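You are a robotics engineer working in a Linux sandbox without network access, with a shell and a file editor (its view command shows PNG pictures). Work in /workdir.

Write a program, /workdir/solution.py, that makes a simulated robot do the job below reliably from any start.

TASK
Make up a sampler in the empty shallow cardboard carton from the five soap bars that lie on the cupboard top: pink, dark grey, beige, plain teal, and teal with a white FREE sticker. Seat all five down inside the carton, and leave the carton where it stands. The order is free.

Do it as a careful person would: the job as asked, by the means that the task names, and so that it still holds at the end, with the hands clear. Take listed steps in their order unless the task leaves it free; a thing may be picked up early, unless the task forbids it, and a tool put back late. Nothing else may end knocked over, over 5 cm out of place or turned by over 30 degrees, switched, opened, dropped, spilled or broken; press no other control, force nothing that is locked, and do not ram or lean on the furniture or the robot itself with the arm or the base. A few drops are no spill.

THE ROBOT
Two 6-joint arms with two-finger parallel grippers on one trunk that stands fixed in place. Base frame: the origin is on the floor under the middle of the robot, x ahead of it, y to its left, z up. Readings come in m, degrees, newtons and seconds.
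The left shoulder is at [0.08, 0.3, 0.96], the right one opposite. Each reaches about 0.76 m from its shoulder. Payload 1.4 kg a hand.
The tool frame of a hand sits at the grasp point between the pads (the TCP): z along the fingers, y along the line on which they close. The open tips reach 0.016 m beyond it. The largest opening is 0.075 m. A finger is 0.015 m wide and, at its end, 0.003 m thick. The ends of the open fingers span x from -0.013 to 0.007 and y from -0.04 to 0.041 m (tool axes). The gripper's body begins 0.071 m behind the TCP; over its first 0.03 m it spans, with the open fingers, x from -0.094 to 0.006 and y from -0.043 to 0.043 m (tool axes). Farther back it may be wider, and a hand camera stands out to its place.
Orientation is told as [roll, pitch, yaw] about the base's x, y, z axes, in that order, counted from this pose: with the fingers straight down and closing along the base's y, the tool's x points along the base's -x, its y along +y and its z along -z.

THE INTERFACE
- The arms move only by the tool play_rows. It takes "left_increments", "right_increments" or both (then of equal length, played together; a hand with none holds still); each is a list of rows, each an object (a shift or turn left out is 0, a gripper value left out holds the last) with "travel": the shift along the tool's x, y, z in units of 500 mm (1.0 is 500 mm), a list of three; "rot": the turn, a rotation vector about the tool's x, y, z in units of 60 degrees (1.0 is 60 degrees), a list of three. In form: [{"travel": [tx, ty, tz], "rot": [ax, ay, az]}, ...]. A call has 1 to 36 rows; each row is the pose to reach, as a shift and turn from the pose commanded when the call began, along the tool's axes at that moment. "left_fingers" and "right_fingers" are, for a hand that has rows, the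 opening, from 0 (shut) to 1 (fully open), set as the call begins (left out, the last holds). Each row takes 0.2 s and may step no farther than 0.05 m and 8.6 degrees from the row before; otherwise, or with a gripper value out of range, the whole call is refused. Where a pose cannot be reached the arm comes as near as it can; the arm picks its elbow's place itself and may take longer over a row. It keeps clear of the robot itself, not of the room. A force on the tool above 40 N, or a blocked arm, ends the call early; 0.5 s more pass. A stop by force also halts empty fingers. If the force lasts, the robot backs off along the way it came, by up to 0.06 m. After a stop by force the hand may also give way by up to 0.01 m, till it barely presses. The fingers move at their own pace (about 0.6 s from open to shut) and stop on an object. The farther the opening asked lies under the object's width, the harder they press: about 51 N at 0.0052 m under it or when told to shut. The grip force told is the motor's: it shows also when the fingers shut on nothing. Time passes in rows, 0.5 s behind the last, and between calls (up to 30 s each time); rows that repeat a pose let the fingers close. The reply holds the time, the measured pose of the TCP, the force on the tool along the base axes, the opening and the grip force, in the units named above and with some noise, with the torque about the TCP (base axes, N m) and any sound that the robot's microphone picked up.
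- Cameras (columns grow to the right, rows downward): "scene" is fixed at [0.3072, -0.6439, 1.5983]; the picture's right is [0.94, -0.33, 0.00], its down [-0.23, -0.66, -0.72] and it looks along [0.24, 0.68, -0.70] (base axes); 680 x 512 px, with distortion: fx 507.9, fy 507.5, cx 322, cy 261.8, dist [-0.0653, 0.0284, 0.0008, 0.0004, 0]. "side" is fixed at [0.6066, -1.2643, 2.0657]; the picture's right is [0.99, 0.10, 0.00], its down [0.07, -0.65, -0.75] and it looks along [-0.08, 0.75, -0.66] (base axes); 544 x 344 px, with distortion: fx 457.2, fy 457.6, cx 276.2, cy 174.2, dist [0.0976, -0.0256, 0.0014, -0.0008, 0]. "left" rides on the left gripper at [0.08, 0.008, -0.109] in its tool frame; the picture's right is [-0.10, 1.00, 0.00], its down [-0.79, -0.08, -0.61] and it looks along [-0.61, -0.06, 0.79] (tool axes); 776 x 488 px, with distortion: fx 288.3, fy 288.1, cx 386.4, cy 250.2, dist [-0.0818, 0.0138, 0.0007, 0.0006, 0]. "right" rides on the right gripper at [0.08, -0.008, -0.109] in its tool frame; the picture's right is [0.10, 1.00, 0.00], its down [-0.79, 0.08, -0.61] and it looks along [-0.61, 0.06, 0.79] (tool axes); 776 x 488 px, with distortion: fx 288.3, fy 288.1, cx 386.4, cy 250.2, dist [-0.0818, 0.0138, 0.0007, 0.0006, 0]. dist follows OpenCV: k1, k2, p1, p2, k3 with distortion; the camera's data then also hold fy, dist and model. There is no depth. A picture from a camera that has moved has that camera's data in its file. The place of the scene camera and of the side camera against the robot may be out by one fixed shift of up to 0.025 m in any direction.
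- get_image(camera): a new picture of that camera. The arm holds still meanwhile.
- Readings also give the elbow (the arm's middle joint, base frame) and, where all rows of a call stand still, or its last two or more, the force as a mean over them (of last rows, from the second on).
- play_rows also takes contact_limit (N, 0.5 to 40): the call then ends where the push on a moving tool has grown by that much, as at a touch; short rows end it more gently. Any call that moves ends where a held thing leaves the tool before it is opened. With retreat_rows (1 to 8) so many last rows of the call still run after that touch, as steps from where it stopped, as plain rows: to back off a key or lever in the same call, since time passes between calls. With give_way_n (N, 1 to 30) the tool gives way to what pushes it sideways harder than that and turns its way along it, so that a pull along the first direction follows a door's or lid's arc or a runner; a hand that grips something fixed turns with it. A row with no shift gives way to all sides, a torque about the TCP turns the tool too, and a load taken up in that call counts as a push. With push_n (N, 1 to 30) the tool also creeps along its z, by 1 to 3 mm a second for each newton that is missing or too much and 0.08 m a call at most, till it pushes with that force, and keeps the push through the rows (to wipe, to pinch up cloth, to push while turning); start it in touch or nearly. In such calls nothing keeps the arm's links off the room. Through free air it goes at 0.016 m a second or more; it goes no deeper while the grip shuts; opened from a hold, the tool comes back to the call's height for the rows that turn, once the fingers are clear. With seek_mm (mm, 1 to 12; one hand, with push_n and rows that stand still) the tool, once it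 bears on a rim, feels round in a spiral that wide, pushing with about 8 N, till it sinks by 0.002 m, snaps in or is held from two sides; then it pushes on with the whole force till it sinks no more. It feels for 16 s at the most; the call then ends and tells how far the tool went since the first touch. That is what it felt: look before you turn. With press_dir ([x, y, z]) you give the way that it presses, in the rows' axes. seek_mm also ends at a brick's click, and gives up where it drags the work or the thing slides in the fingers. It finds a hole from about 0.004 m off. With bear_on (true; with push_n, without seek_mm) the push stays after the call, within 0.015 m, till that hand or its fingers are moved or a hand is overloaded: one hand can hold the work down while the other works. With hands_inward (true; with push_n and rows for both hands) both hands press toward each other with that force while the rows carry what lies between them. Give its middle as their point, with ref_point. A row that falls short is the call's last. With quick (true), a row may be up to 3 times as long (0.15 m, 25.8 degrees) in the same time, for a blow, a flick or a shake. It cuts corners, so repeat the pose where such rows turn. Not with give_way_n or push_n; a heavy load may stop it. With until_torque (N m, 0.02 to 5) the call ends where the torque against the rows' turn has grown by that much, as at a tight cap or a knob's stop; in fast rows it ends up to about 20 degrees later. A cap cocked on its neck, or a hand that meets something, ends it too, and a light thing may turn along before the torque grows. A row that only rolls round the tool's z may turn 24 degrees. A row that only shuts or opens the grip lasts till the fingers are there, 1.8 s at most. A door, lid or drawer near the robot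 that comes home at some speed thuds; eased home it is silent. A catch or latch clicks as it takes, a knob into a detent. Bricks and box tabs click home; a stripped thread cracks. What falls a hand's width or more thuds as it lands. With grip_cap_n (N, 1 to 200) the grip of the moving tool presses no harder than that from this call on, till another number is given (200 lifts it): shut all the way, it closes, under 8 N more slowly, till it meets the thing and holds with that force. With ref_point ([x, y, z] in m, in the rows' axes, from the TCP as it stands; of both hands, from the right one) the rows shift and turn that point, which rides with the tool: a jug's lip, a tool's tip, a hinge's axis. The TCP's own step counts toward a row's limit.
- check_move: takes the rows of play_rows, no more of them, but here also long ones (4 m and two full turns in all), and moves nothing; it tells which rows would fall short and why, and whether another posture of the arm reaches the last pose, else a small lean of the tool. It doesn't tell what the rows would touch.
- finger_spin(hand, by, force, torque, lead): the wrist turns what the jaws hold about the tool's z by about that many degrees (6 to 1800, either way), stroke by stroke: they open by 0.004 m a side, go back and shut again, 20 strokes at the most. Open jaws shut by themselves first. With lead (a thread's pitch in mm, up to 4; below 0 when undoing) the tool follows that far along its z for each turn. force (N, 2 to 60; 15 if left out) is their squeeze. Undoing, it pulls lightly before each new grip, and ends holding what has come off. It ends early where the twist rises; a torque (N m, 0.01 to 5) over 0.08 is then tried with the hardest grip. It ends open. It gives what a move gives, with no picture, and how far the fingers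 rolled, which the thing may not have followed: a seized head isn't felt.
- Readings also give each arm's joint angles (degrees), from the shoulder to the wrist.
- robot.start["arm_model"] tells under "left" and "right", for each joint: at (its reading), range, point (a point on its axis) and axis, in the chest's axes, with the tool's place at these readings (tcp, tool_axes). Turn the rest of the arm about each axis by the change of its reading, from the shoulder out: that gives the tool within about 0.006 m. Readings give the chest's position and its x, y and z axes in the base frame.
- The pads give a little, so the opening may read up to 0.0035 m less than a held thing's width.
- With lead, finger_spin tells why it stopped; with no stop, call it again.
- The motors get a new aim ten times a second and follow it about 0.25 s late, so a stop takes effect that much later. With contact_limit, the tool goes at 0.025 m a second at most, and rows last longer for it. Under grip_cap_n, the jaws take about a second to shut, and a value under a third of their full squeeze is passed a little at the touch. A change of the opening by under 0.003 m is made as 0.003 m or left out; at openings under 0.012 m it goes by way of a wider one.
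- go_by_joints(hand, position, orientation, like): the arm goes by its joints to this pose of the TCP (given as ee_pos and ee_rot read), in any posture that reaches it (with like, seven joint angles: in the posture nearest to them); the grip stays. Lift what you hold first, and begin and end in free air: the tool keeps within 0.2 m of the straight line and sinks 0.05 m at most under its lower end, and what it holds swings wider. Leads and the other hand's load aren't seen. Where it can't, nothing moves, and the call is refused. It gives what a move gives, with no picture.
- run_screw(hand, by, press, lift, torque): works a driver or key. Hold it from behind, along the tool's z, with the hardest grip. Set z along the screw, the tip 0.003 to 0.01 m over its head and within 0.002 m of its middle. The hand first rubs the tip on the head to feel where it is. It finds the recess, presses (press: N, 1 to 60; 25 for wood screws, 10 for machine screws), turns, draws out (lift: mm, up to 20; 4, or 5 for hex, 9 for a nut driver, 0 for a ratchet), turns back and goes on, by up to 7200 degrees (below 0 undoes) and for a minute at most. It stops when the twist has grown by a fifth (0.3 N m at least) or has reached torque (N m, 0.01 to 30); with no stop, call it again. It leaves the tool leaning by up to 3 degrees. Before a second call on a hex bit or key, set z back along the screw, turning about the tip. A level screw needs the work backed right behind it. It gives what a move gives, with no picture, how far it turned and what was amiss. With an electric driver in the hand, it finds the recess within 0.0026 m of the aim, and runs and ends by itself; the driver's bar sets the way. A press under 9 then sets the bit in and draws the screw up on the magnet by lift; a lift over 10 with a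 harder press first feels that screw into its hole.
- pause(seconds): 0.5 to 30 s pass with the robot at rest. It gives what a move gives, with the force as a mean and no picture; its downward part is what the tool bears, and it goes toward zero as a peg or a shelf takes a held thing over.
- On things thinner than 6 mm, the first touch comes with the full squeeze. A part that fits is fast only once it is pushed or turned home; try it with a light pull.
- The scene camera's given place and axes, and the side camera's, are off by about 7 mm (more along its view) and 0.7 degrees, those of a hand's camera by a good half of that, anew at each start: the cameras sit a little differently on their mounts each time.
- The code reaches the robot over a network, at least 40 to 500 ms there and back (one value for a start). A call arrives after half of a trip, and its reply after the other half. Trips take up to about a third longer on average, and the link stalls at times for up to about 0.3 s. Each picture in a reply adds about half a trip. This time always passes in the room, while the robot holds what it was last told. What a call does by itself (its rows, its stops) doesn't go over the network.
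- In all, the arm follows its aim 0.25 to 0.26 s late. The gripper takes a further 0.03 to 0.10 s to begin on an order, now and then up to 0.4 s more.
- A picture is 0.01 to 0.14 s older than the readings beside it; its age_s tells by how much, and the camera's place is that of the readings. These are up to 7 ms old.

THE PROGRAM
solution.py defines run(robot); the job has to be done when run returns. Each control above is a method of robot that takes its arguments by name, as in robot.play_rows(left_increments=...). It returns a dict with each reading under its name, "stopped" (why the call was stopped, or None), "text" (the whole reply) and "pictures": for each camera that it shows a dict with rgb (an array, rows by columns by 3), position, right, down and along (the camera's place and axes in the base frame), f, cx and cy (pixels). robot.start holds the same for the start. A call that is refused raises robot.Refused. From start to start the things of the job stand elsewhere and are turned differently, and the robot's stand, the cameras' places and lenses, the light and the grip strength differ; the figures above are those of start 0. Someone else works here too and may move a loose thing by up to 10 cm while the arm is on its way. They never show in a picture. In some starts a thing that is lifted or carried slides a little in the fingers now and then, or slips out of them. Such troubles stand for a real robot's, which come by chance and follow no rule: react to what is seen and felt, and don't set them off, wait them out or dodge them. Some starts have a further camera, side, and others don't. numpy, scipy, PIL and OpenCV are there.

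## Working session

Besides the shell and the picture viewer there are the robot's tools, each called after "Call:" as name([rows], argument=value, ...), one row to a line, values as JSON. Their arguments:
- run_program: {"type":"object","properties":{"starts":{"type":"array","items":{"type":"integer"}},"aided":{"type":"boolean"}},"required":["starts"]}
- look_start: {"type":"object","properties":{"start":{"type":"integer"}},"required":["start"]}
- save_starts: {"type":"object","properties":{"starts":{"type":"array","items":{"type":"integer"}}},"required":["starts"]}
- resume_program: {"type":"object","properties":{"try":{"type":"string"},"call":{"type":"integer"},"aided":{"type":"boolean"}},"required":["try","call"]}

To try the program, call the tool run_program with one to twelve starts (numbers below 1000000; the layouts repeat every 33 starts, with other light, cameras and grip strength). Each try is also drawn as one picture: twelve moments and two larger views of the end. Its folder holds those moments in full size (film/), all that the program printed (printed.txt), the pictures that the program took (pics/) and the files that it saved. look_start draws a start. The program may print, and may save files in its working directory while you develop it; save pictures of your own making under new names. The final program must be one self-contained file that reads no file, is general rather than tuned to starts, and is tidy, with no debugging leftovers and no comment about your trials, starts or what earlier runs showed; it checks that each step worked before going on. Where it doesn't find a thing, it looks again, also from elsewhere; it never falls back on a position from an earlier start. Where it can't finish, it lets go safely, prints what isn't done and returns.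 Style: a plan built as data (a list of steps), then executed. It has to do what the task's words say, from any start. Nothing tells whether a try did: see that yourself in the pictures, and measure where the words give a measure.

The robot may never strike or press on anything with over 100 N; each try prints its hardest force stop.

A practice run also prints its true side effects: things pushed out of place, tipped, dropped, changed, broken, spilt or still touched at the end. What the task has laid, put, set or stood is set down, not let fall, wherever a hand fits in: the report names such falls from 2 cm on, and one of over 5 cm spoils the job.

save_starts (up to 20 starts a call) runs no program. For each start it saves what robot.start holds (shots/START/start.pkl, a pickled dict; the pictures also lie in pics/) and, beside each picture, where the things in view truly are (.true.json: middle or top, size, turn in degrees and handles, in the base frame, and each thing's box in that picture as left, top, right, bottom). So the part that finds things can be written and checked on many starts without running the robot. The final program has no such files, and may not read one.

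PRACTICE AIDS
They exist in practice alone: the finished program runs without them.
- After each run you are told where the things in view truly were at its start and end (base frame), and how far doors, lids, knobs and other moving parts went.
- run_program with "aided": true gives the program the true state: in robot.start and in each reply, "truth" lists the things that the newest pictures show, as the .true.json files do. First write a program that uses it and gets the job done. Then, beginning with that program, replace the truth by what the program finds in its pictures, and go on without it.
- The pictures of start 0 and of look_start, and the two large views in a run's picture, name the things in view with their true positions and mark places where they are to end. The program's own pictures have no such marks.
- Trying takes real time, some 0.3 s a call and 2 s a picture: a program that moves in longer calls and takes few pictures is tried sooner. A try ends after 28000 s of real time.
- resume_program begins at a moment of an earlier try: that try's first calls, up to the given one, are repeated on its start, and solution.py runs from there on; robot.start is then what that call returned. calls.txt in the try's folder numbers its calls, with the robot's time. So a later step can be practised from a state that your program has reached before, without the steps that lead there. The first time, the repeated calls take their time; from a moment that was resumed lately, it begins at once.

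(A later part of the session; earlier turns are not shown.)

```bash
cd /workdir; wc -l src/*; cat src/40_reach.py
```

```text
   202 src/10_geometry.py
   406 src/20_vision.py
   291 src/30_world.py
   261 src/40_reach.py
   383 src/50_plan.py
   105 src/60_motion.py
   323 src/70_job.py
  1971 total


# ----------------------------------------------------------------------- reach and clearance

RELEASE = 0.067                               # opening at which a bar is let go
TIP_HEIGHT = 0.002                            # of the fingertips over a gripped bar's underside
# Boxes (least corner, greatest corner) round the hand's plate, motor, camera stalk and camera.
HAND_BOXES = (((-0.096, -0.046, -0.102), (0.008, 0.046, -0.071)),
              ((-0.080, -0.036, -0.210), (-0.008, 0.036, -0.102)),
              ((-0.008, -0.018, -0.148), (0.090, 0.018, -0.123)),
              ((0.073, -0.024, -0.136), (0.105, 0.024, -0.104)))


def box_edges(low, high):
    ends = lattice(*zip(low, high))
    return [(a, b) for a, b in itertools.combinations(ends, 2) if (a != b).sum() == 1]


@functools.lru_cache(maxsize=None)
def hand_points(width):
    """Points on the edges of the hand (tool frame)."""
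    fingers = finger_points(width)
    edges = [pair for finger in fingers for a, b in zip(finger, finger[1:]) for pair in zip(a, b)]
    edges += [(piece[1], piece[3]) for finger in fingers for piece in finger[2:]]
    body = [edge for box in HAND_BOXES for edge in box_edges(*box)]
    return np.vstack([fingers.reshape(-1, 3), along_edges(edges, 0.007)[0], along_edges(body, 0.012)[0],
                      *[lattice(*zip(*box)) for box in HAND_BOXES]])


BAR_POINTS = np.vstack([corners(BAR), along_edges([e for e in box_edges(-BAR, BAR) if e[0][2] == e[1][2]], 0.012)[0]])


def clearance(points, things, rise=3):
    """How far sets of points (..., n, 3) stay from things; height over them counts rise times."""
    least = np.full(points.shape[:-2], 0.05)
    for name, pose in things.items():
        half, local = half_of(name), put(inv(pose), points)
        beside = np.maximum(abs(local[..., 0]) - half[0], abs(local[..., 1]) - half[1])
        if name == "carton":
            beside = abs(beside + WALL / 2) - WALL / 2
        elif isinstance(name, Clutter):         # taken to be as tall as the carton
            half, beside = CARTON, name.distance(local)
        least = np.minimum(least, np.maximum(beside, rise * (local[..., 2] - half[2])).min(-1))
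    return least


def lowest(poses, points):
    return (poses[..., 2, :3] @ points.T).min(-1) + poses[..., 2, 3]


def standing(poses, points, height):
    """The poses moved up or down until the lowest of the points is at that height."""
    poses = poses.copy()
    poses[..., 2, 3] += height - lowest(poses, points)
    return poses


def squeeze(room, least, ample):
    """Cost of having little room: none from ample on, 1 at least, impossible below."""
    return np.where(room < least, np.inf, (np.maximum(ample - room, 0) / (ample - least)) ** 2)


def grip_pose(lean, offset):
    """The tool in the frame of a bar that it holds across its width, short of its middle."""
    pose = hand_pose((-offset, 0, 0), 0, np.radians(lean))
    return standing(pose, finger_points(2 * BAR[1]).reshape(-1, 3), TIP_HEIGHT - BAR[2])


GRIPS = [grip_pose(lean, offset) for lean in (0, 14, 26, 37, 46) for offset in (0, 0.018, 0.035)]
ENDS = rigid([(0, 0, 0), (0, 0, np.pi)])


# Least joint slack (radians), least and ample room (m), how much height counts as room, and by how much
# a finger may graze what lies beside a bar. A plan keeps something in hand for its execution.
Margins = namedtuple("Margins", "slack least ample rise graze", defaults=(0.01, 3, 0))
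ROOMY, TIGHT, DOING = Margins(0.02, 0.003), Margins(0.005, 0.0015), Margins(-0.01, 0.0005)
WEDGING, WEDGED = TIGHT._replace(graze=0.002), DOING._replace(graze=0.0025)
# A tool pose, the pose over it from which it is reached, and what that costs.
Option = namedtuple("Option", "cost tool over")


def hover(arm, tools, lifts, slack):
    """The poses lifted so, and drawn back towards the shoulder as far as the reach demands."""
    inward = arm.foot - tools[..., :3, 3]
    inward *= (1, 1, 0) / np.linalg.norm(inward[..., :2], axis=-1, keepdims=True)
    overs, short = tools.copy(), np.ones(len(tools), bool)
    for back in (0, 0.008, 0.016, 0.028, 0.045):
        overs[short, :3, 3] = (tools[:, :3, 3] + back * inward + lifts)[short]
        short[short] = arm.slack(overs[short]) < slack
    return overs, ~short


def rate(arm, tools, points, things, margins, ceiling=RIM, upward=UP):
    """The options of bringing the points, which ride with the tool, from over the ceiling down to each pose."""
    slack, least, ample, rise, _ = margins
    cost, overs = 0.6 * squeeze(arm.slack(tools), slack, 0.2), tools.copy()
    room, live = np.full(len(tools), -1.0), np.flatnonzero(np.isfinite(cost))
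    if len(live):
        heights = tools[live, 2, :3] @ points.T + tools[live, 2, 3:]
        points = points[heights.min(0) < max(ceiling + 0.003 + ample / rise, heights.min(1).max() + 0.001)]
        room[live] = clearance(put(tools[live], points), things, rise)
        live = live[room[live] >= least]
    if len(live):
        lifts = np.outer(np.maximum(ceiling + 0.014 - lowest(tools[live], points), 0.01), upward / upward[2])
        overs[live], reached = hover(arm, tools[live], lifts, slack)
        room[live[~reached]] = -1
        way = (overs - tools)[:, :3, 3]
        aslant = live[way[live, :2].any(1)]
        for share in (0.2, 0.4, 0.6, 0.8):
            passing = put(tools[aslant], points) + share * way[aslant, None]
            room[aslant] = np.minimum(room[aslant], clearance(passing, things))
    return Option(cost + 2 * squeeze(room, least, ample), tools, overs)


def cheapest(options, extra=0):
    cost = options.cost + extra
    return Option(*(column[cost.argmin()] for column in options._replace(cost=cost)))


def top_of(name, pose):
    return put(pose, corners(half_of(name)))[:, 2].max()


def above(things, height):
    """The things that stand up over this height."""
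    return {name: pose for name, pose in things.items() if top_of(name, pose) > height + 0.008}


# Ways to set the open fingers round a bar (turn, roll, shift sideways, shift up, cost): squarely, as their
# closing may turn it a little; or with one finger close along it, to get that into a narrow gap.
SQUARELY = np.array([(turn, 0, 0, 0, 3 * abs(turn)) for turn in np.radians([0, -7, 7])])
NARROWLY = np.array([(0, roll, side * (OPEN / 2 - BAR[1] - BAR[2] * abs(roll) - play), up, 0.005 / play + 3 * abs(roll))
                     for roll in np.radians([0, -5, 5, -9, 9])
                     for side, play, up in lattice((-1, 1), (0.002, 0.0035), (0, 0.006))])


def pick_option(arm, grip, bar, things, margins):
    """The best way to take a bar with this grip."""
    if bar[2, 2] < 0.55:
        return Option(np.inf, None, None)
    turn, roll, aside, up, awkward = np.tile(np.vstack([SQUARELY, NARROWLY]) if margins.graze else SQUARELY, (2, 1)).T
    ends, pivot = np.repeat(ENDS, len(turn) // 2, axis=0), rigid(shift=(grip[0, 3], 0, 0))
    bars = bar @ ends @ pivot @ rigid(np.outer(turn, UP)) @ inv(pivot)
    askew = rigid(np.outer(roll, (1, 0, 0)), np.outer(aside, (0, 1, 0))) @ grip
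    hand, ground = hand_points(OPEN - 2 * margins.graze), max(lowest(bar, BAR_POINTS), TOP)
    things = above(things, ground)
    shallower = np.maximum(ground + TIP_HEIGHT - lowest(bars @ askew, hand), up) / bar[2, 2]
    tools = bars @ rigid(shift=np.outer(shallower, UP)) @ askew
    options = rate(arm, tools, hand, things, margins, max(top_of("bar", bar), RIM), bar[:3, 2])
    room = clearance(put(bars, BAR_POINTS), things)
    jostling = squeeze(room if lies_flat(bar) else room - room[0], -0.004, 0)
    insecure = squeeze(-shallower, -0.009, -0.002) + 10 * abs(grip[0, 3])
    return cheapest(options, awkward + jostling + insecure)


# Ways to hold a bar askew while setting it down: pitch (far end up) and roll, in degrees.
SLANTS = [(pitch, roll) for pitch in (0, 7, -7) for roll in (0, 7, -7, 14, -14, 20, -20)
          if abs(pitch) + abs(roll) <= 21]
FINE_SLANTS = lattice(np.arange(-9, 11, 3), np.arange(-21, 22, 3.5))


def place_options(arm, grip, slots, things, margins, slants=SLANTS):
    """For each slot of one level, the best way to set down a bar that is held with this grip."""
    hand = hand_points(RELEASE)
    points, body = np.vstack([hand, put(inv(grip), BAR_POINTS)]), hand[hand[:, 2] < -0.05]
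    things = above(things, slots[0, 2, 3] - BAR[2])
    best = Option(np.full(len(slots), np.inf), slots.copy(), slots.copy())
    for end, (pitch, roll) in itertools.product(ENDS, np.radians(slants)):
        tool = standing(rigid((roll, 0, 0)) @ rigid((0, -pitch, 0)) @ grip, points, 0.0012 - BAR[2])
        fall = (tool @ inv(grip))[2, 3]
        if min(0.018 - fall, lowest(tool, body) + BAR[2] - 0.003) > 1.2 * margins.least:
            options = rate(arm, slots @ (end @ tool), points, things, margins)
            options.cost[:] += 70 * (fall - 0.0012)
            better = options.cost < best.cost
            for kept, new in zip(best, options):
                kept[better] = new[better]
    return best


# A stroke of the shut fingers: the spot (from the bar's middle), its travel, and whether they
# drag the bar by its top instead of pushing its side.
Stroke = namedtuple("Stroke", "spot travel drag")
# Attitudes of the shut hand for a stroke: heading against the arm's own, lean, roll (degrees).
ATTITUDES = np.radians(lattice(range(-60, 61, 8), (0, 15, 25, 30, *range(35, 60, 3)), range(-102, 103, 12)))


def attitudes_at(arm, point, roll_limit=np.pi):
    """Poses of the hand at a point that are not far out of reach."""
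    heading, lean, roll = ATTITUDES[abs(ATTITUDES[:, 2]) < roll_limit].T
    poses = hand_pose(point, heading + bearing(arm, point), lean) @ rigid(np.outer(roll, UP))
    return poses[arm.slack(poses) > -0.3]


def touching(arm, bar, spot):
    """Poses of the shut hand at a spot on a bar's side, how clumsy each is, and the way off the spot."""
    points, ground = hand_points(0.0), bar[2, 3] - BAR[2]
    tips, body = points[points[:, 2] > -0.05], points[points[:, 2] <= -0.05]
    spot = spot @ bar[:3, :3]
    axis = np.argmax(abs(spot) / BAR)
    outward, sideways = bar[:3, axis] * np.sign(spot[axis]), bar[:3, 1 - axis]
    contact = bar[:3, 3] + BAR[axis] * outward + spot[1 - axis] * sideways
    attitudes = attitudes_at(arm, contact)
    tools = np.concatenate([standing(attitudes, tips, ground + height) for height in (0.0065, 0.009, 0.012)])
    placed = put(tools, tips) - contact
    depth = np.where(placed[..., 2] < BAR[2] + 0.001, -placed @ outward, -np.inf)
    leading = depth > depth.max(1, keepdims=True) - 0.003
    beside = (placed @ sideways * leading).sum(1) / leading.sum(1)
    tools[:, :3, 3] += np.outer(depth.max(1), outward) - np.outer(beside, sideways)
    clumsy = (60 * (lowest(tools, tips) - ground) + squeeze(lowest(tools, body) - ground, 0.006, 0.015)
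              + 2 * np.maximum(tools[:, :3, 2] @ outward, 0) + abs(tools[:, :3, 2] @ sideways)
              + squeeze(clearance(put(tools, body), {"bar": bar}), 0.003, 0.01))
    return tools[np.isfinite(clumsy)], clumsy[np.isfinite(clumsy)], outward


def pressing(arm, bar, spot):
    """The same for a spot on a bar's top, where the pads hold only if the hand is hardly rolled."""
    points, contact = hand_points(0.0), bar[:3, 3] + spot
    tools = attitudes_at(arm, contact, 0.5)
    placed = put(tools, points[points[:, 2] > 0.01])
    tools[:, :3, 3] += contact - placed[np.arange(len(tools)), placed[..., 2].argmin(1)]
    clumsy = (squeeze(lowest(tools, points[points[:, 2] <= -0.05]) - TOP, 0.018, 0.035)
              + 2 * abs(tools[:, 2, 1]) + np.linalg.norm(tools[:, :2, 2], axis=1))
    return tools[np.isfinite(clumsy)], clumsy[np.isfinite(clumsy)], UP / 2


def stroke_options(arm, bar, stroke, things, margins):
    """The best way to make a stroke, as the options of its beginning and its end; the hand may turn between them."""
    def rated(tools):
        wider = Margins(margins.slack, 2 * margins.least + 0.002, 0.022, 1)
        return rate(arm, tools, hand_points(0.0), things, wider, max(top_of("bar", bar), RIM))

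    tools, clumsy, outward = (pressing if stroke.drag else touching)(arm, bar, stroke.spot)
    if not len(tools):
        return [Option(np.inf, None, None)] * 2
    begins = rated(shifted(tools, 0.006 * outward))
    ends = rated(shifted(tools, stroke.travel)) if np.isfinite(begins.cost).any() else begins
    some = np.argsort(begins.cost + clumsy)[:150]
    turns = np.arccos(np.clip((np.einsum("aij,bij->ab", tools[some, :3, :3], tools[:, :3, :3]) - 1) / 2, -1, 1))
    costs = (begins.cost + clumsy)[some, None] / 2 + (ends.cost + clumsy) / 2 + turns + 3 * turns**2
    best, first, last = np.inf, 0, 0
    for row, end in zip(*np.unravel_index(np.argsort(costs, axis=None)[:60], costs.shape)):
        if costs[row, end] < best:
            between = rated(blend(begins.tool[some[row]], ends.tool[end], np.arange(1, 6) / 6))
            best, first, last = min((best, first, last), (costs[row, end] + between.cost.max(), some[row], end))
    return Option(best, begins.tool[first], begins.over[first]), Option(best, ends.tool[last], ends.over[last])


def bearing(arm, point):
    return np.arctan2(point[..., 1] - arm.foot[1], point[..., 0] - arm.foot[0])


def vantages(arm, point):
    """Tool poses from which the hand's camera has the point in open view, from three sides."""
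    for heading in bearing(arm, point) + np.radians([0, 30, -30]):
        for distance, slant in lattice((0.26, 0.31, 0.36, 0.42), np.radians(np.arange(22, 63, 8))):
            ray = np.array([np.sin(slant) * np.cos(heading), np.sin(slant) * np.sin(heading), -np.cos(slant)])
            pose = hand_pose((0, 0, 0), heading, slant - np.radians(17))
            pose = shifted(pose, point - distance * ray - (pose @ arm.mount)[:3, 3])
            if arm.slack(pose) > 0.05 and lowest(pose, hand_points(OPEN)) > RIM + 0.025:
                yield pose
                break
```

```bash
cd /workdir; cat src/50_plan.py
```

```text
# ---------------------------------------------------------------------------------- planning

# action is "carry" (how: the grip) or "shove" (how: the stroke); goal is in the carton's frame.
Step = namedtuple("Step", "action name arm how goal")
RELAY, DRAW = 2.5, 6.0                        # costs of setting a bar down on the way, and of shoving it
EASE = 1.5, 2.0                               # cost up to which setting down is easy, by layer
INSIDE = CARTON[:2] - WALL


def level_of(carton, pose):
    """The layer (0 or 1) in which a bar lies flat inside the carton, else None."""
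    local = put(inv(carton) @ pose, corners(BAR))
    if (abs(local[:, :2]) < CARTON[:2] + 0.003).all() and local[:, 2].max() < CARTON[2] - 0.005:
        return int(local[:, 2].mean() + CARTON[2] > WALL + 2 * BAR[2]) if lies_flat(pose) else None


def slot_grid(level, yaws, spacing):
    """Poses in which a bar could lie in one layer, in the carton's frame."""
    slots = []
    for yaw in np.radians(yaws):
        play = INSIDE - 0.004 - abs(flat(0, 0, 0, yaw)[:2, :2]) @ BAR[:2]
        if play.min() >= 0:
            axes = [np.linspace(-p, p, 1 + 2 * round(p / spacing)) for p in play]
            slots.append(rigid((0, 0, yaw), lattice(*axes, [WALL + BAR[2] * (1 + 2 * level) - CARTON[2]])))
    return np.concatenate(slots)


SLOTS = slot_grid(0, (0, 75, 90, 105), 0.006), slot_grid(1, range(0, 180, 15), 0.009)


def finger_room(slots, others):
    """For each pair of bars, the gap that is left between them for a finger."""
    def one_way(a, b):
        points = put(inv(a)[:, None] @ b, corners(BAR)[::2])[..., :2]
        gaps = np.maximum(points.min(2), -points.max(2)) - BAR[:2]
        return np.maximum(gaps[..., 0] + 0.006, gaps[..., 1])
    return np.minimum(one_way(slots, others), one_way(others, slots).T)


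def footing(slots, bars):
    """How far each slot's middle lies within what these bars would hold up."""
    spots = lattice(np.linspace(-0.054, 0.054, 19), np.linspace(-0.027, 0.027, 10), [0])
    borne = np.zeros((len(slots), len(spots)), bool)
    for bar in bars:
        borne |= (abs(put(inv(bar) @ slots, spots)[..., :2]) < BAR[:2] - 0.002).all(2)
    angles = np.linspace(0, 2 * np.pi, 16, endpoint=False)
    outwards = spots[:, :2] @ np.array([np.cos(angles), np.sin(angles)])
    return np.where(borne[..., None], outwards, -1).max(1).min(1)


def pushes_on(bar, spots, slants, lengths):
    """Strokes against the ends of a bar and against spots along its sides."""
    sides = [((x, y * BAR[1], 0), -y * np.pi / 2) for x in spots for y in (-1, 1)]
    sides += [((x * BAR[0], y / 2, 0), (1 + x) * np.pi / 2) for x in (-1, 1) for y in spots]
    return [Stroke(bar[:3, :3] @ spot, length * flat(0, 0, 0, yaw_of(bar) + inward + slant)[:3, 0], False)
            for spot, inward in sides for slant in np.radians(slants) for length in lengths]


def drags_on(bar, spots, lengths):
    """Strokes to all sides from what is uppermost over spots along a bar."""
    height = (BAR / np.maximum(abs(bar[2, :3]), 1e-6)).min()
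    return [Stroke(spot * bar[:3, 0] + height * UP, length * flat(0, 0, 0, heading)[:3, 0], True)
            for spot in spots for heading in np.radians(range(0, 360, 30)) for length in lengths]


def slides(bar, strokes, radius):
    """The poses that a bar passes through, by stroke, guess and time; friction holds it at about that radius."""
    spot, travel, _ = (np.array(column)[:, None] for column in zip(*strokes))
    guesses = np.array([[-1], [0], [1]])
    spot = spot + 0.002 * guesses * np.cross(UP, travel) / np.linalg.norm(travel, axis=2, keepdims=True)
    lever, step, turn, poses = spot, travel / 6, 0, []
    for count in range(1, 7):
        turn = turn + UP * np.cross(lever, step) / (radius**2 + (spot**2).sum(2, keepdims=True))
        lever = put(rigid(turn), spot[..., None, :])[..., 0, :]
        poses.append(rigid(turn, bar[:3, 3] + spot + count * step - lever) @ shifted(bar, -bar[:3, 3]))
    return np.stack(poses, 2)


def squareness(bar, stroke, end):
    """Cosine of the angle at which a stroke meets the side of the bar, at its beginning or at its end."""
    inward = -np.trunc(stroke.spot @ bar[:3, :3] / BAR * 1.001)
    return min(pose[:3, :3] @ inward @ stroke.travel for pose in (bar, end)) / np.linalg.norm(stroke.travel)


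def remoteness(poses, spots, resting):
    """A guess of what it costs to shove a bar from these poses to a spot where it can be taken."""
    turns = abs((yaw_of(poses)[..., None] - yaw_of(spots) + np.pi / 2) % np.pi - np.pi / 2)
    ways = np.linalg.norm(poses[..., None, :2, 3] - spots[:, :2, 3], axis=-1) + 0.04 * turns
    return (3 + resting.min((0, 1)) / 2 + 30 * ways).min(-1)


# A series of strokes: its cost so far and hereafter, whether the bar can then be taken, and its first step;
# then its last stroke, with the bar before and after, and the arm for that stroke once one has been found.
Series = namedtuple("Series", "spent left arrived first bar stroke end arm", defaults=(None,))


class Planner:
    """Builds the list of steps that fills the carton: three bars on its floor and two on them."""

    def __init__(self, world, failures, slipped):
        self.arms, self.ground, self.failures = world.arms, world.ground, failures
        self.things, self.slipped, self.margins = world.flattened(), dict(slipped), ROOMY
        self.carton = self.things["carton"]
        self.away = self.carton[:3, 0] * np.sign(self.carton[:2, 0] @ self.carton[:2, 3])

    def plan(self):
        """The steps as far as they can be foreseen, which is up to the first shove."""
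        plan = []
        while len(plan) < 12 and all(step.action == "carry" for step in plan):
            steps = self.clear_up() or self.next_steps()
            if not steps:
                break
            for step in steps:
                self.things[step.name] = self.carton @ step.goal
                self.slipped.pop(step.name, None)
            plan += steps
        return plan

    def bars(self, level):
        return [name for name in NAMES if name in self.things and level_of(self.carton, self.things[name]) == level]

    def loose(self):
        """The bars that lie flat on the top."""
        return [name for name in self.bars(None)
                if lies_flat(self.things[name]) and not in_carton(self.carton, self.things[name])]

    def without(self, *names):
        return {name: pose for name, pose in self.things.items() if name not in names}

    def clear_up(self):
        """Lay a bar that has fallen into the carton, or leans anywhere, back on the top; or else dislodge it."""
        fallen = {name for name, tries in self.slipped.items() if tries < 5 and name in self.things}
        strays = fallen.union(self.bars(None)).difference(self.loose(), self.bars(0) if self.bars(1) else ())
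        for name in sorted(strays, key=lambda name: -self.things[name][2, 3]):
            ways = [functools.partial(self.lay_aside, name, margins) for margins in (ROOMY, TIGHT, WEDGING)]
            ways.insert(3 - self.slipped.get(name, 0) % 2, functools.partial(self.dislodge, name))
            steps = next(filter(None, (way() for way in ways)), None)
            if steps:
                return steps
        return None

    def lay_aside(self, name, margins):
        self.margins = margins
        spots, resting = self.spots(self.without(name))
        costs = self.picking(name)[..., None] + resting
        best = costs.min((0, 1)).argmin()
        return [self.carry(name, costs[..., best], spots[best])] if np.isfinite(costs.min()) else None

    def next_steps(self):
        """Fill the layer at ease if that can be; else by feeding bars in and pushing them on; else anyhow."""
        level, loose = int(len(self.bars(0)) >= 3), self.loose()
        slots, count = SLOTS[level], min(len(loose), 2 if level else 3 - len(self.bars(0)))
        inlet = slots[(abs(slots[:, 0, 0]) < 0.01) & (abs(slots[:, 1, 3]) < 0.008)
                      & (abs(self.depth(self.carton @ slots) + 0.025) < 0.03)]
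        for self.margins in (ROOMY, TIGHT):
            picking, draw = {name: self.picking(name) for name in loose}, functools.cache(self.draw)
            fill = functools.partial(self.fill, picking, draw)
            feed = functools.partial(fill, level, inlet, 1, lure=30)
            if any(np.isfinite(costs.min()) for costs in picking.values()):
                steps = (fill(level, slots, count, EASE[level]) or self.push(level) or feed(EASE[level])
                         or fill(level, slots, count) or feed())
            else:
                steps = next(filter(None, map(draw, loose)), None)
            if steps or not loose:
                return steps
        return fill(level, slots, 1) or fill(1 - level, SLOTS[1 - level], 1)

    def depth(self, poses):
        """How far along the carton the poses lie, counted from its middle and away from the robot."""
        return (poses - self.carton)[..., :3, 3] @ self.away

    def each_grip(self, cost):
        return np.array([[cost(arm, grip) for grip in GRIPS] for arm in self.arms])

    def failed(self, arm, grip):
        return [step for step in self.failures if step.arm is arm and step.how is grip]

    def picking(self, name):
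        """What it costs to take the bar, by arm and grip."""
        def cost(arm, grip):
            setback = sum(step.name == name for step in self.failed(arm, grip))
            return pick_option(arm, grip, self.things[name], self.without(name), self.margins).cost + setback
        return self.each_grip(cost)

    def placing(self, poses, things, slants=SLANTS):
        """What it costs to set a bar down, by arm, grip and pose."""
        def cost(arm, grip):
            setback = sum(np.linalg.norm((self.carton @ step.goal - poses)[:, :3, 3], axis=1) < 0.015
                          for step in self.failed(arm, grip))
            return place_options(arm, grip, poses, things, self.margins, slants).cost + 0.7 * setback
        return self.each_grip(cost)

    def wobbliness(self, level, slots):
        """Cost of lying insecurely on the layer below."""
        if level and len(slots):
            return squeeze(footing(slots, [self.things[name] for name in self.bars(0)]), 0.012, 0.024)
        return np.zeros(len(slots))

    def fill(self, picking, draw, level, slots, count, limit=np.inf, lure=0):
        """Choose count slots of a layer (with lure, far ones) and bars for them; gives the steps for the first."""
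        loose, slots = list(picking), self.carton @ slots
        if self.bars(level):
            slots = slots[finger_room(slots, np.array([self.things[n] for n in self.bars(level)])).min(1) > 0.006]
        wobbly = self.wobbliness(level, slots)
        slots, wobbly = slots[np.isfinite(wobbly)], wobbly[np.isfinite(wobbly)]
        if not len(slots):
            return None
        fixed, costs = self.without(*loose), []
        placing = self.placing(slots, fixed) + wobbly
        usable = placing.min((0, 1)) < limit
        slots, placing = slots[usable], (placing - lure * self.depth(slots))[..., usable]
        for name in loose:
            picks = picking[name][..., None]
            if np.isinf(picks.min()):           # to be drawn to the arm of its side, and best left till last
                own = np.array([[[arm.side * self.things[name][1, 3] >= 0]] for arm in self.arms])
                picks = np.where(own, DRAW + 10 * slots[:, 0, 3], np.inf)
            costs.append(np.minimum((picks + placing).min((0, 1)), picks.min((0, 1)) + RELAY + placing.min((0, 1))))
        for pairs in best_sets(np.array(costs), 2.5 * squeeze(finger_room(slots, slots), 0.010, 0.020), count)[:60:4]:
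            bars, chosen = zip(*sorted(pairs, key=lambda pair: -slots[pair[1], 0, 3]))
            name, chosen = loose[bars[0]], slots[list(chosen)]
            if all(self.placing(chosen[[k]], {**fixed, **dict(enumerate(chosen[:k]))}).min() < limit + 0.5
                   for k in range(1, count)):
                steps = draw(name) if np.isinf(picking[name].min()) else self.move(name, picking[name], chosen[0])
                if steps:
                    return steps
        return None

    def carry(self, name, costs, pose):
        """The step that carries a bar to a pose with the cheapest arm and grip."""
        arm, grip = np.unravel_index(costs.argmin(), costs.shape)
        return Step("carry", name, self.arms[arm], GRIPS[grip], inv(self.carton) @ pose)

    def move(self, name, picking, slot):
        """Carry a bar to its slot, if need be by way of a spot where it can be taken afresh."""
        others = self.without(name)
        placing = self.placing(slot[None], others)[..., 0]
        direct = picking + placing
        if direct.min() > picking.min() + RELAY + placing.min():
            spots, resting = self.spots(others)
            first, second = picking[..., None] + resting, placing[..., None] + resting
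            total = first.min((0, 1)) + second.min((0, 1))
            if total.min() < direct.min():
                best = (total + np.linalg.norm(spots[:, :3, 3] - self.things[name][:3, 3], axis=1)).argmin()
                return [self.carry(name, first[..., best], spots[best]), self.carry(name, second[..., best], slot)]
        return [self.carry(name, direct, slot)] if np.isfinite(direct.min()) else None

    def spots(self, things):
        """Free places on the top, and what it costs to set a bar down there or take it up, by arm and grip."""
        grid = lattice(np.arange(0.3, 0.72, 0.03), np.arange(-0.4, 0.41, 0.04), np.radians(range(0, 180, 20)))
        spots = rigid(np.outer(grid[:, 2], UP), grid * (1, 1, 0) + (TOP + BAR[2]) * UP)
        unsafe = squeeze(self.footprint_room(spots, things), 0.015, 0.016) + squeeze(self.on_ground(spots), 0.03, 0.031)
        keep = np.argsort(unsafe)[:max(np.isfinite(unsafe).sum(), 1)]
        return spots[keep], self.placing(spots[keep], things, [(0, 0)]) + unsafe[keep]

    def on_ground(self, poses):
        """How far the poses lie within the part of the top that things have been seen standing on."""
        return np.array([cv2.pointPolygonTest(self.ground, tuple(pose[:2, 3]), True) for pose in poses])

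    def footprint_room(self, poses, things):
        return np.where(in_carton(self.carton, poses), -1, clearance(put(poses, BAR_POINTS), things))

    def draw(self, name):
        """The first of a series of strokes, sought best first, that brings a bar to where it can be taken."""
        def enter(series):
            heapq.heappush(queue, (series.spent + 2 * series.left + (not series.arm), next(order), series))

        def branch(bar, spent, first):
            strokes, ends, risks = self.open_strokes(bar, others)
            taking = self.placing(ends.reshape(-1, 4, 4), others, [(0, 0)]).min((0, 1)).reshape(-1, 3)
            lefts = np.minimum(taking, remoteness(ends, spots, resting)).mean(1)
            for stroke, end, risk, left, arrived in zip(strokes, ends[:, 1], risks, lefts, taking[:, 1] < np.inf):
                enter(Series(spent + 1 + risk, left, arrived, first, bar, stroke, end))

        others, queue, order, reached = self.without(name), [], itertools.count(), {}
        spots, resting = self.spots(others)
        branch(self.things[name], 0, None)
        while queue and len(reached) < (40 if self.margins is TIGHT else 8):
            series = heapq.heappop(queue)[2]
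            cell = tuple(np.round(np.r_[series.end[:2, 3] / 0.01, yaw_of(series.end) / 0.15]))
            if series.arm and series.arrived:
                return [series.first]
            if series.arm and cell not in reached:
                reached[cell] = series
                branch(series.end, series.spent, series.first)
            elif cell not in reached:
                making, arm = self.making(name, series.bar, series.stroke, others)
                first = series.first or Step("shove", name, arm, series.stroke, inv(self.carton) @ series.end)
                if making < np.inf:
                    enter(series._replace(spent=series.spent + making / 2, first=first, arm=arm))
        nearest = min(reached.values(), key=lambda series: series.left, default=None)
        if nearest and self.margins is TIGHT and nearest.left < remoteness(self.things[name], spots, resting) - 0.3:
            return [nearest.first]
        return None

    def open_strokes(self, bar, things):
        """The strokes for which a bar on the top has room, three guesses of where each leaves it, and their risks."""
        far_out = (-0.05, 0.05) * (self.margins is TIGHT)
        strokes = pushes_on(bar, (-0.04, -0.02, 0, 0.02, 0.04, *far_out), (-30, 0, 30), (0.03, 0.06, 0.09))
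        ways = slides(bar, strokes, 0.064)
        ends = ways[:, 1, -1]
        room = self.footprint_room(ways, things).min((1, 2)) - min(self.footprint_room(bar, things) - 0.008, 0)
        ground = np.maximum(self.on_ground(ends), self.on_ground(shifted(ends, (-0.04, 0, 0))))    # the top is deeper
        risks = 2 * squeeze(room, 0.001, 0.015) + squeeze(ground, 0.005, 0.03)
        risks += [2 * max(0.9 - squareness(bar, stroke, end), 0) for stroke, end in zip(strokes, ends)]
        some = np.flatnonzero(np.isfinite(risks))
        return [strokes[at] for at in some], ways[some, :, -1], risks[some]

    def dislodge(self, name):
        """Drag a fallen bar that cannot be taken to where it has most room to lie flat."""
        bar, others = self.things[name], self.without(name)
        strokes, inside = drags_on(bar, (-0.025, 0, 0.025), [0.045]), in_carton(self.carton, bar)
        share, height = (0.25, bar[2, 3]) if lies_flat(bar) else (0.7, FLOOR + 3 * BAR[2] if inside else TOP + BAR[2])
        ends = np.array([flat(*(bar[:3, 3] + share * stroke.travel)[:2], height, yaw_of(bar)) for stroke in strokes])
        room = clearance(put(ends, BAR_POINTS), above(others, height - BAR[2]))
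        if inside:
            room = np.minimum(room, (INSIDE - abs(put(inv(self.carton) @ ends, corners(BAR))[..., :2])).min((1, 2)))
        costs = 300 * (room.max() - room) + squeeze(self.on_ground(ends), -0.02, 0.02)
        return self.shove(name, strokes, ends, np.where(room < room.max() - 0.01, np.inf, costs), others)

    def span(self, poses):
        """Where bars begin and end along the carton, and how much room they leave to its sides."""
        points = put(poses, corners(BAR)) - self.carton[:3, 3]
        depths = points @ self.away
        return depths.min(-1), depths.max(-1), INSIDE[1] - abs(points @ self.carton[:3, 1]).max(-1)

    def row(self, level):
        """The bars of a layer, nearest first."""
        return sorted(self.bars(level), key=lambda name: self.span(self.things[name])[0])

    def push(self, level):
        """Push the bars of a layer on along the carton, so that the next has room within reach."""
        row = self.row(level)
        if not row or self.bars(level + 1):
            return None
        (rear, *rears), (_, *fronts), (beside, *_) = self.span(np.array([self.things[name] for name in row]))
        bar, lengths = self.things[row[0]], (0.012, 0.02, 0.03, 0.04)
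        strokes = pushes_on(bar, np.arange(-0.036, 0.037, 0.003), (-15, 0, 15), lengths)
        ways = slides(bar, strokes, 0.02)
        behind, ahead, aside = self.span(ways[:, :, -1])
        room = INSIDE[0] - ahead.max(1) - (sum(fronts) - sum(rears))
        gain = behind.mean(1) - rear
        costs = (squeeze(gain, 0.006, 0.008) - 80 * gain + squeeze(room, 0.002, 0.008)
                 + squeeze(aside.min(1) - min(beside - 0.004, 0), 0.002, 0.012))
        costs[np.isfinite(costs)] += self.wobbliness(level, ways[np.isfinite(costs), 1, -1])
        by_length = costs.reshape(-1, len(lengths))
        by_length[by_length > by_length.min(0)] = np.inf
        return self.shove(row[0], strokes, ways[:, 1, -1], costs, self.without(*row))

    def making(self, name, bar, stroke, things):
        """What it costs to make a stroke, and the arm for it."""
        def cost(arm):
            failed = sum(step.action == "shove" and step.name == name and step.arm is arm
                         and step.how.drag == stroke.drag for step in self.failures)
            return stroke_options(arm, bar, stroke, things, self.margins)[0].cost + failed
        return min(((cost(arm), arm) for arm in self.arms), key=lambda pair: pair[0])

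    def shove(self, name, strokes, ends, costs, things):
        """The step for the stroke whose outcome and making cost least together."""
        best, steps = np.inf, None
        for at in np.argsort(costs):
            if costs[at] + 1 < best:
                making, arm = self.making(name, self.things[name], strokes[at], things)
                if costs[at] + making < best:
                    best = costs[at] + making
                    steps = [Step("shove", name, arm, strokes[at], inv(self.carton) @ ends[at])]
        return steps


def best_sets(costs, crowding, count):
    """Cheap ways to pair up to three bars with as many slots, best first; costs is by bar and slot."""
    sets = []
    for first, added in enumerate(costs.min(0, initial=np.inf) + crowding):
        free = np.flatnonzero(np.isfinite(added))
        totals = (np.zeros(()), added[free], added[free, None] + added[free] + crowding[np.ix_(free, free)])[count - 1]
        if np.isfinite(totals).any():
            sets.append(sorted([first, *free[list(np.unravel_index(totals.argmin(), totals.shape))]]))
    ways = [(costs[bars, slots].sum() + sum(crowding[pair] for pair in itertools.combinations(slots, 2)), bars, slots)
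            for slots in set(map(tuple, sets)) for bars in itertools.permutations(range(len(costs)), count)]
    cheapest_of = {slots: bars for _, bars, slots in sorted(ways, reverse=True)}
    return [list(zip(bars, slots)) for cost, bars, slots in sorted(ways)
            if cheapest_of[slots] == bars and cost < np.inf]
```

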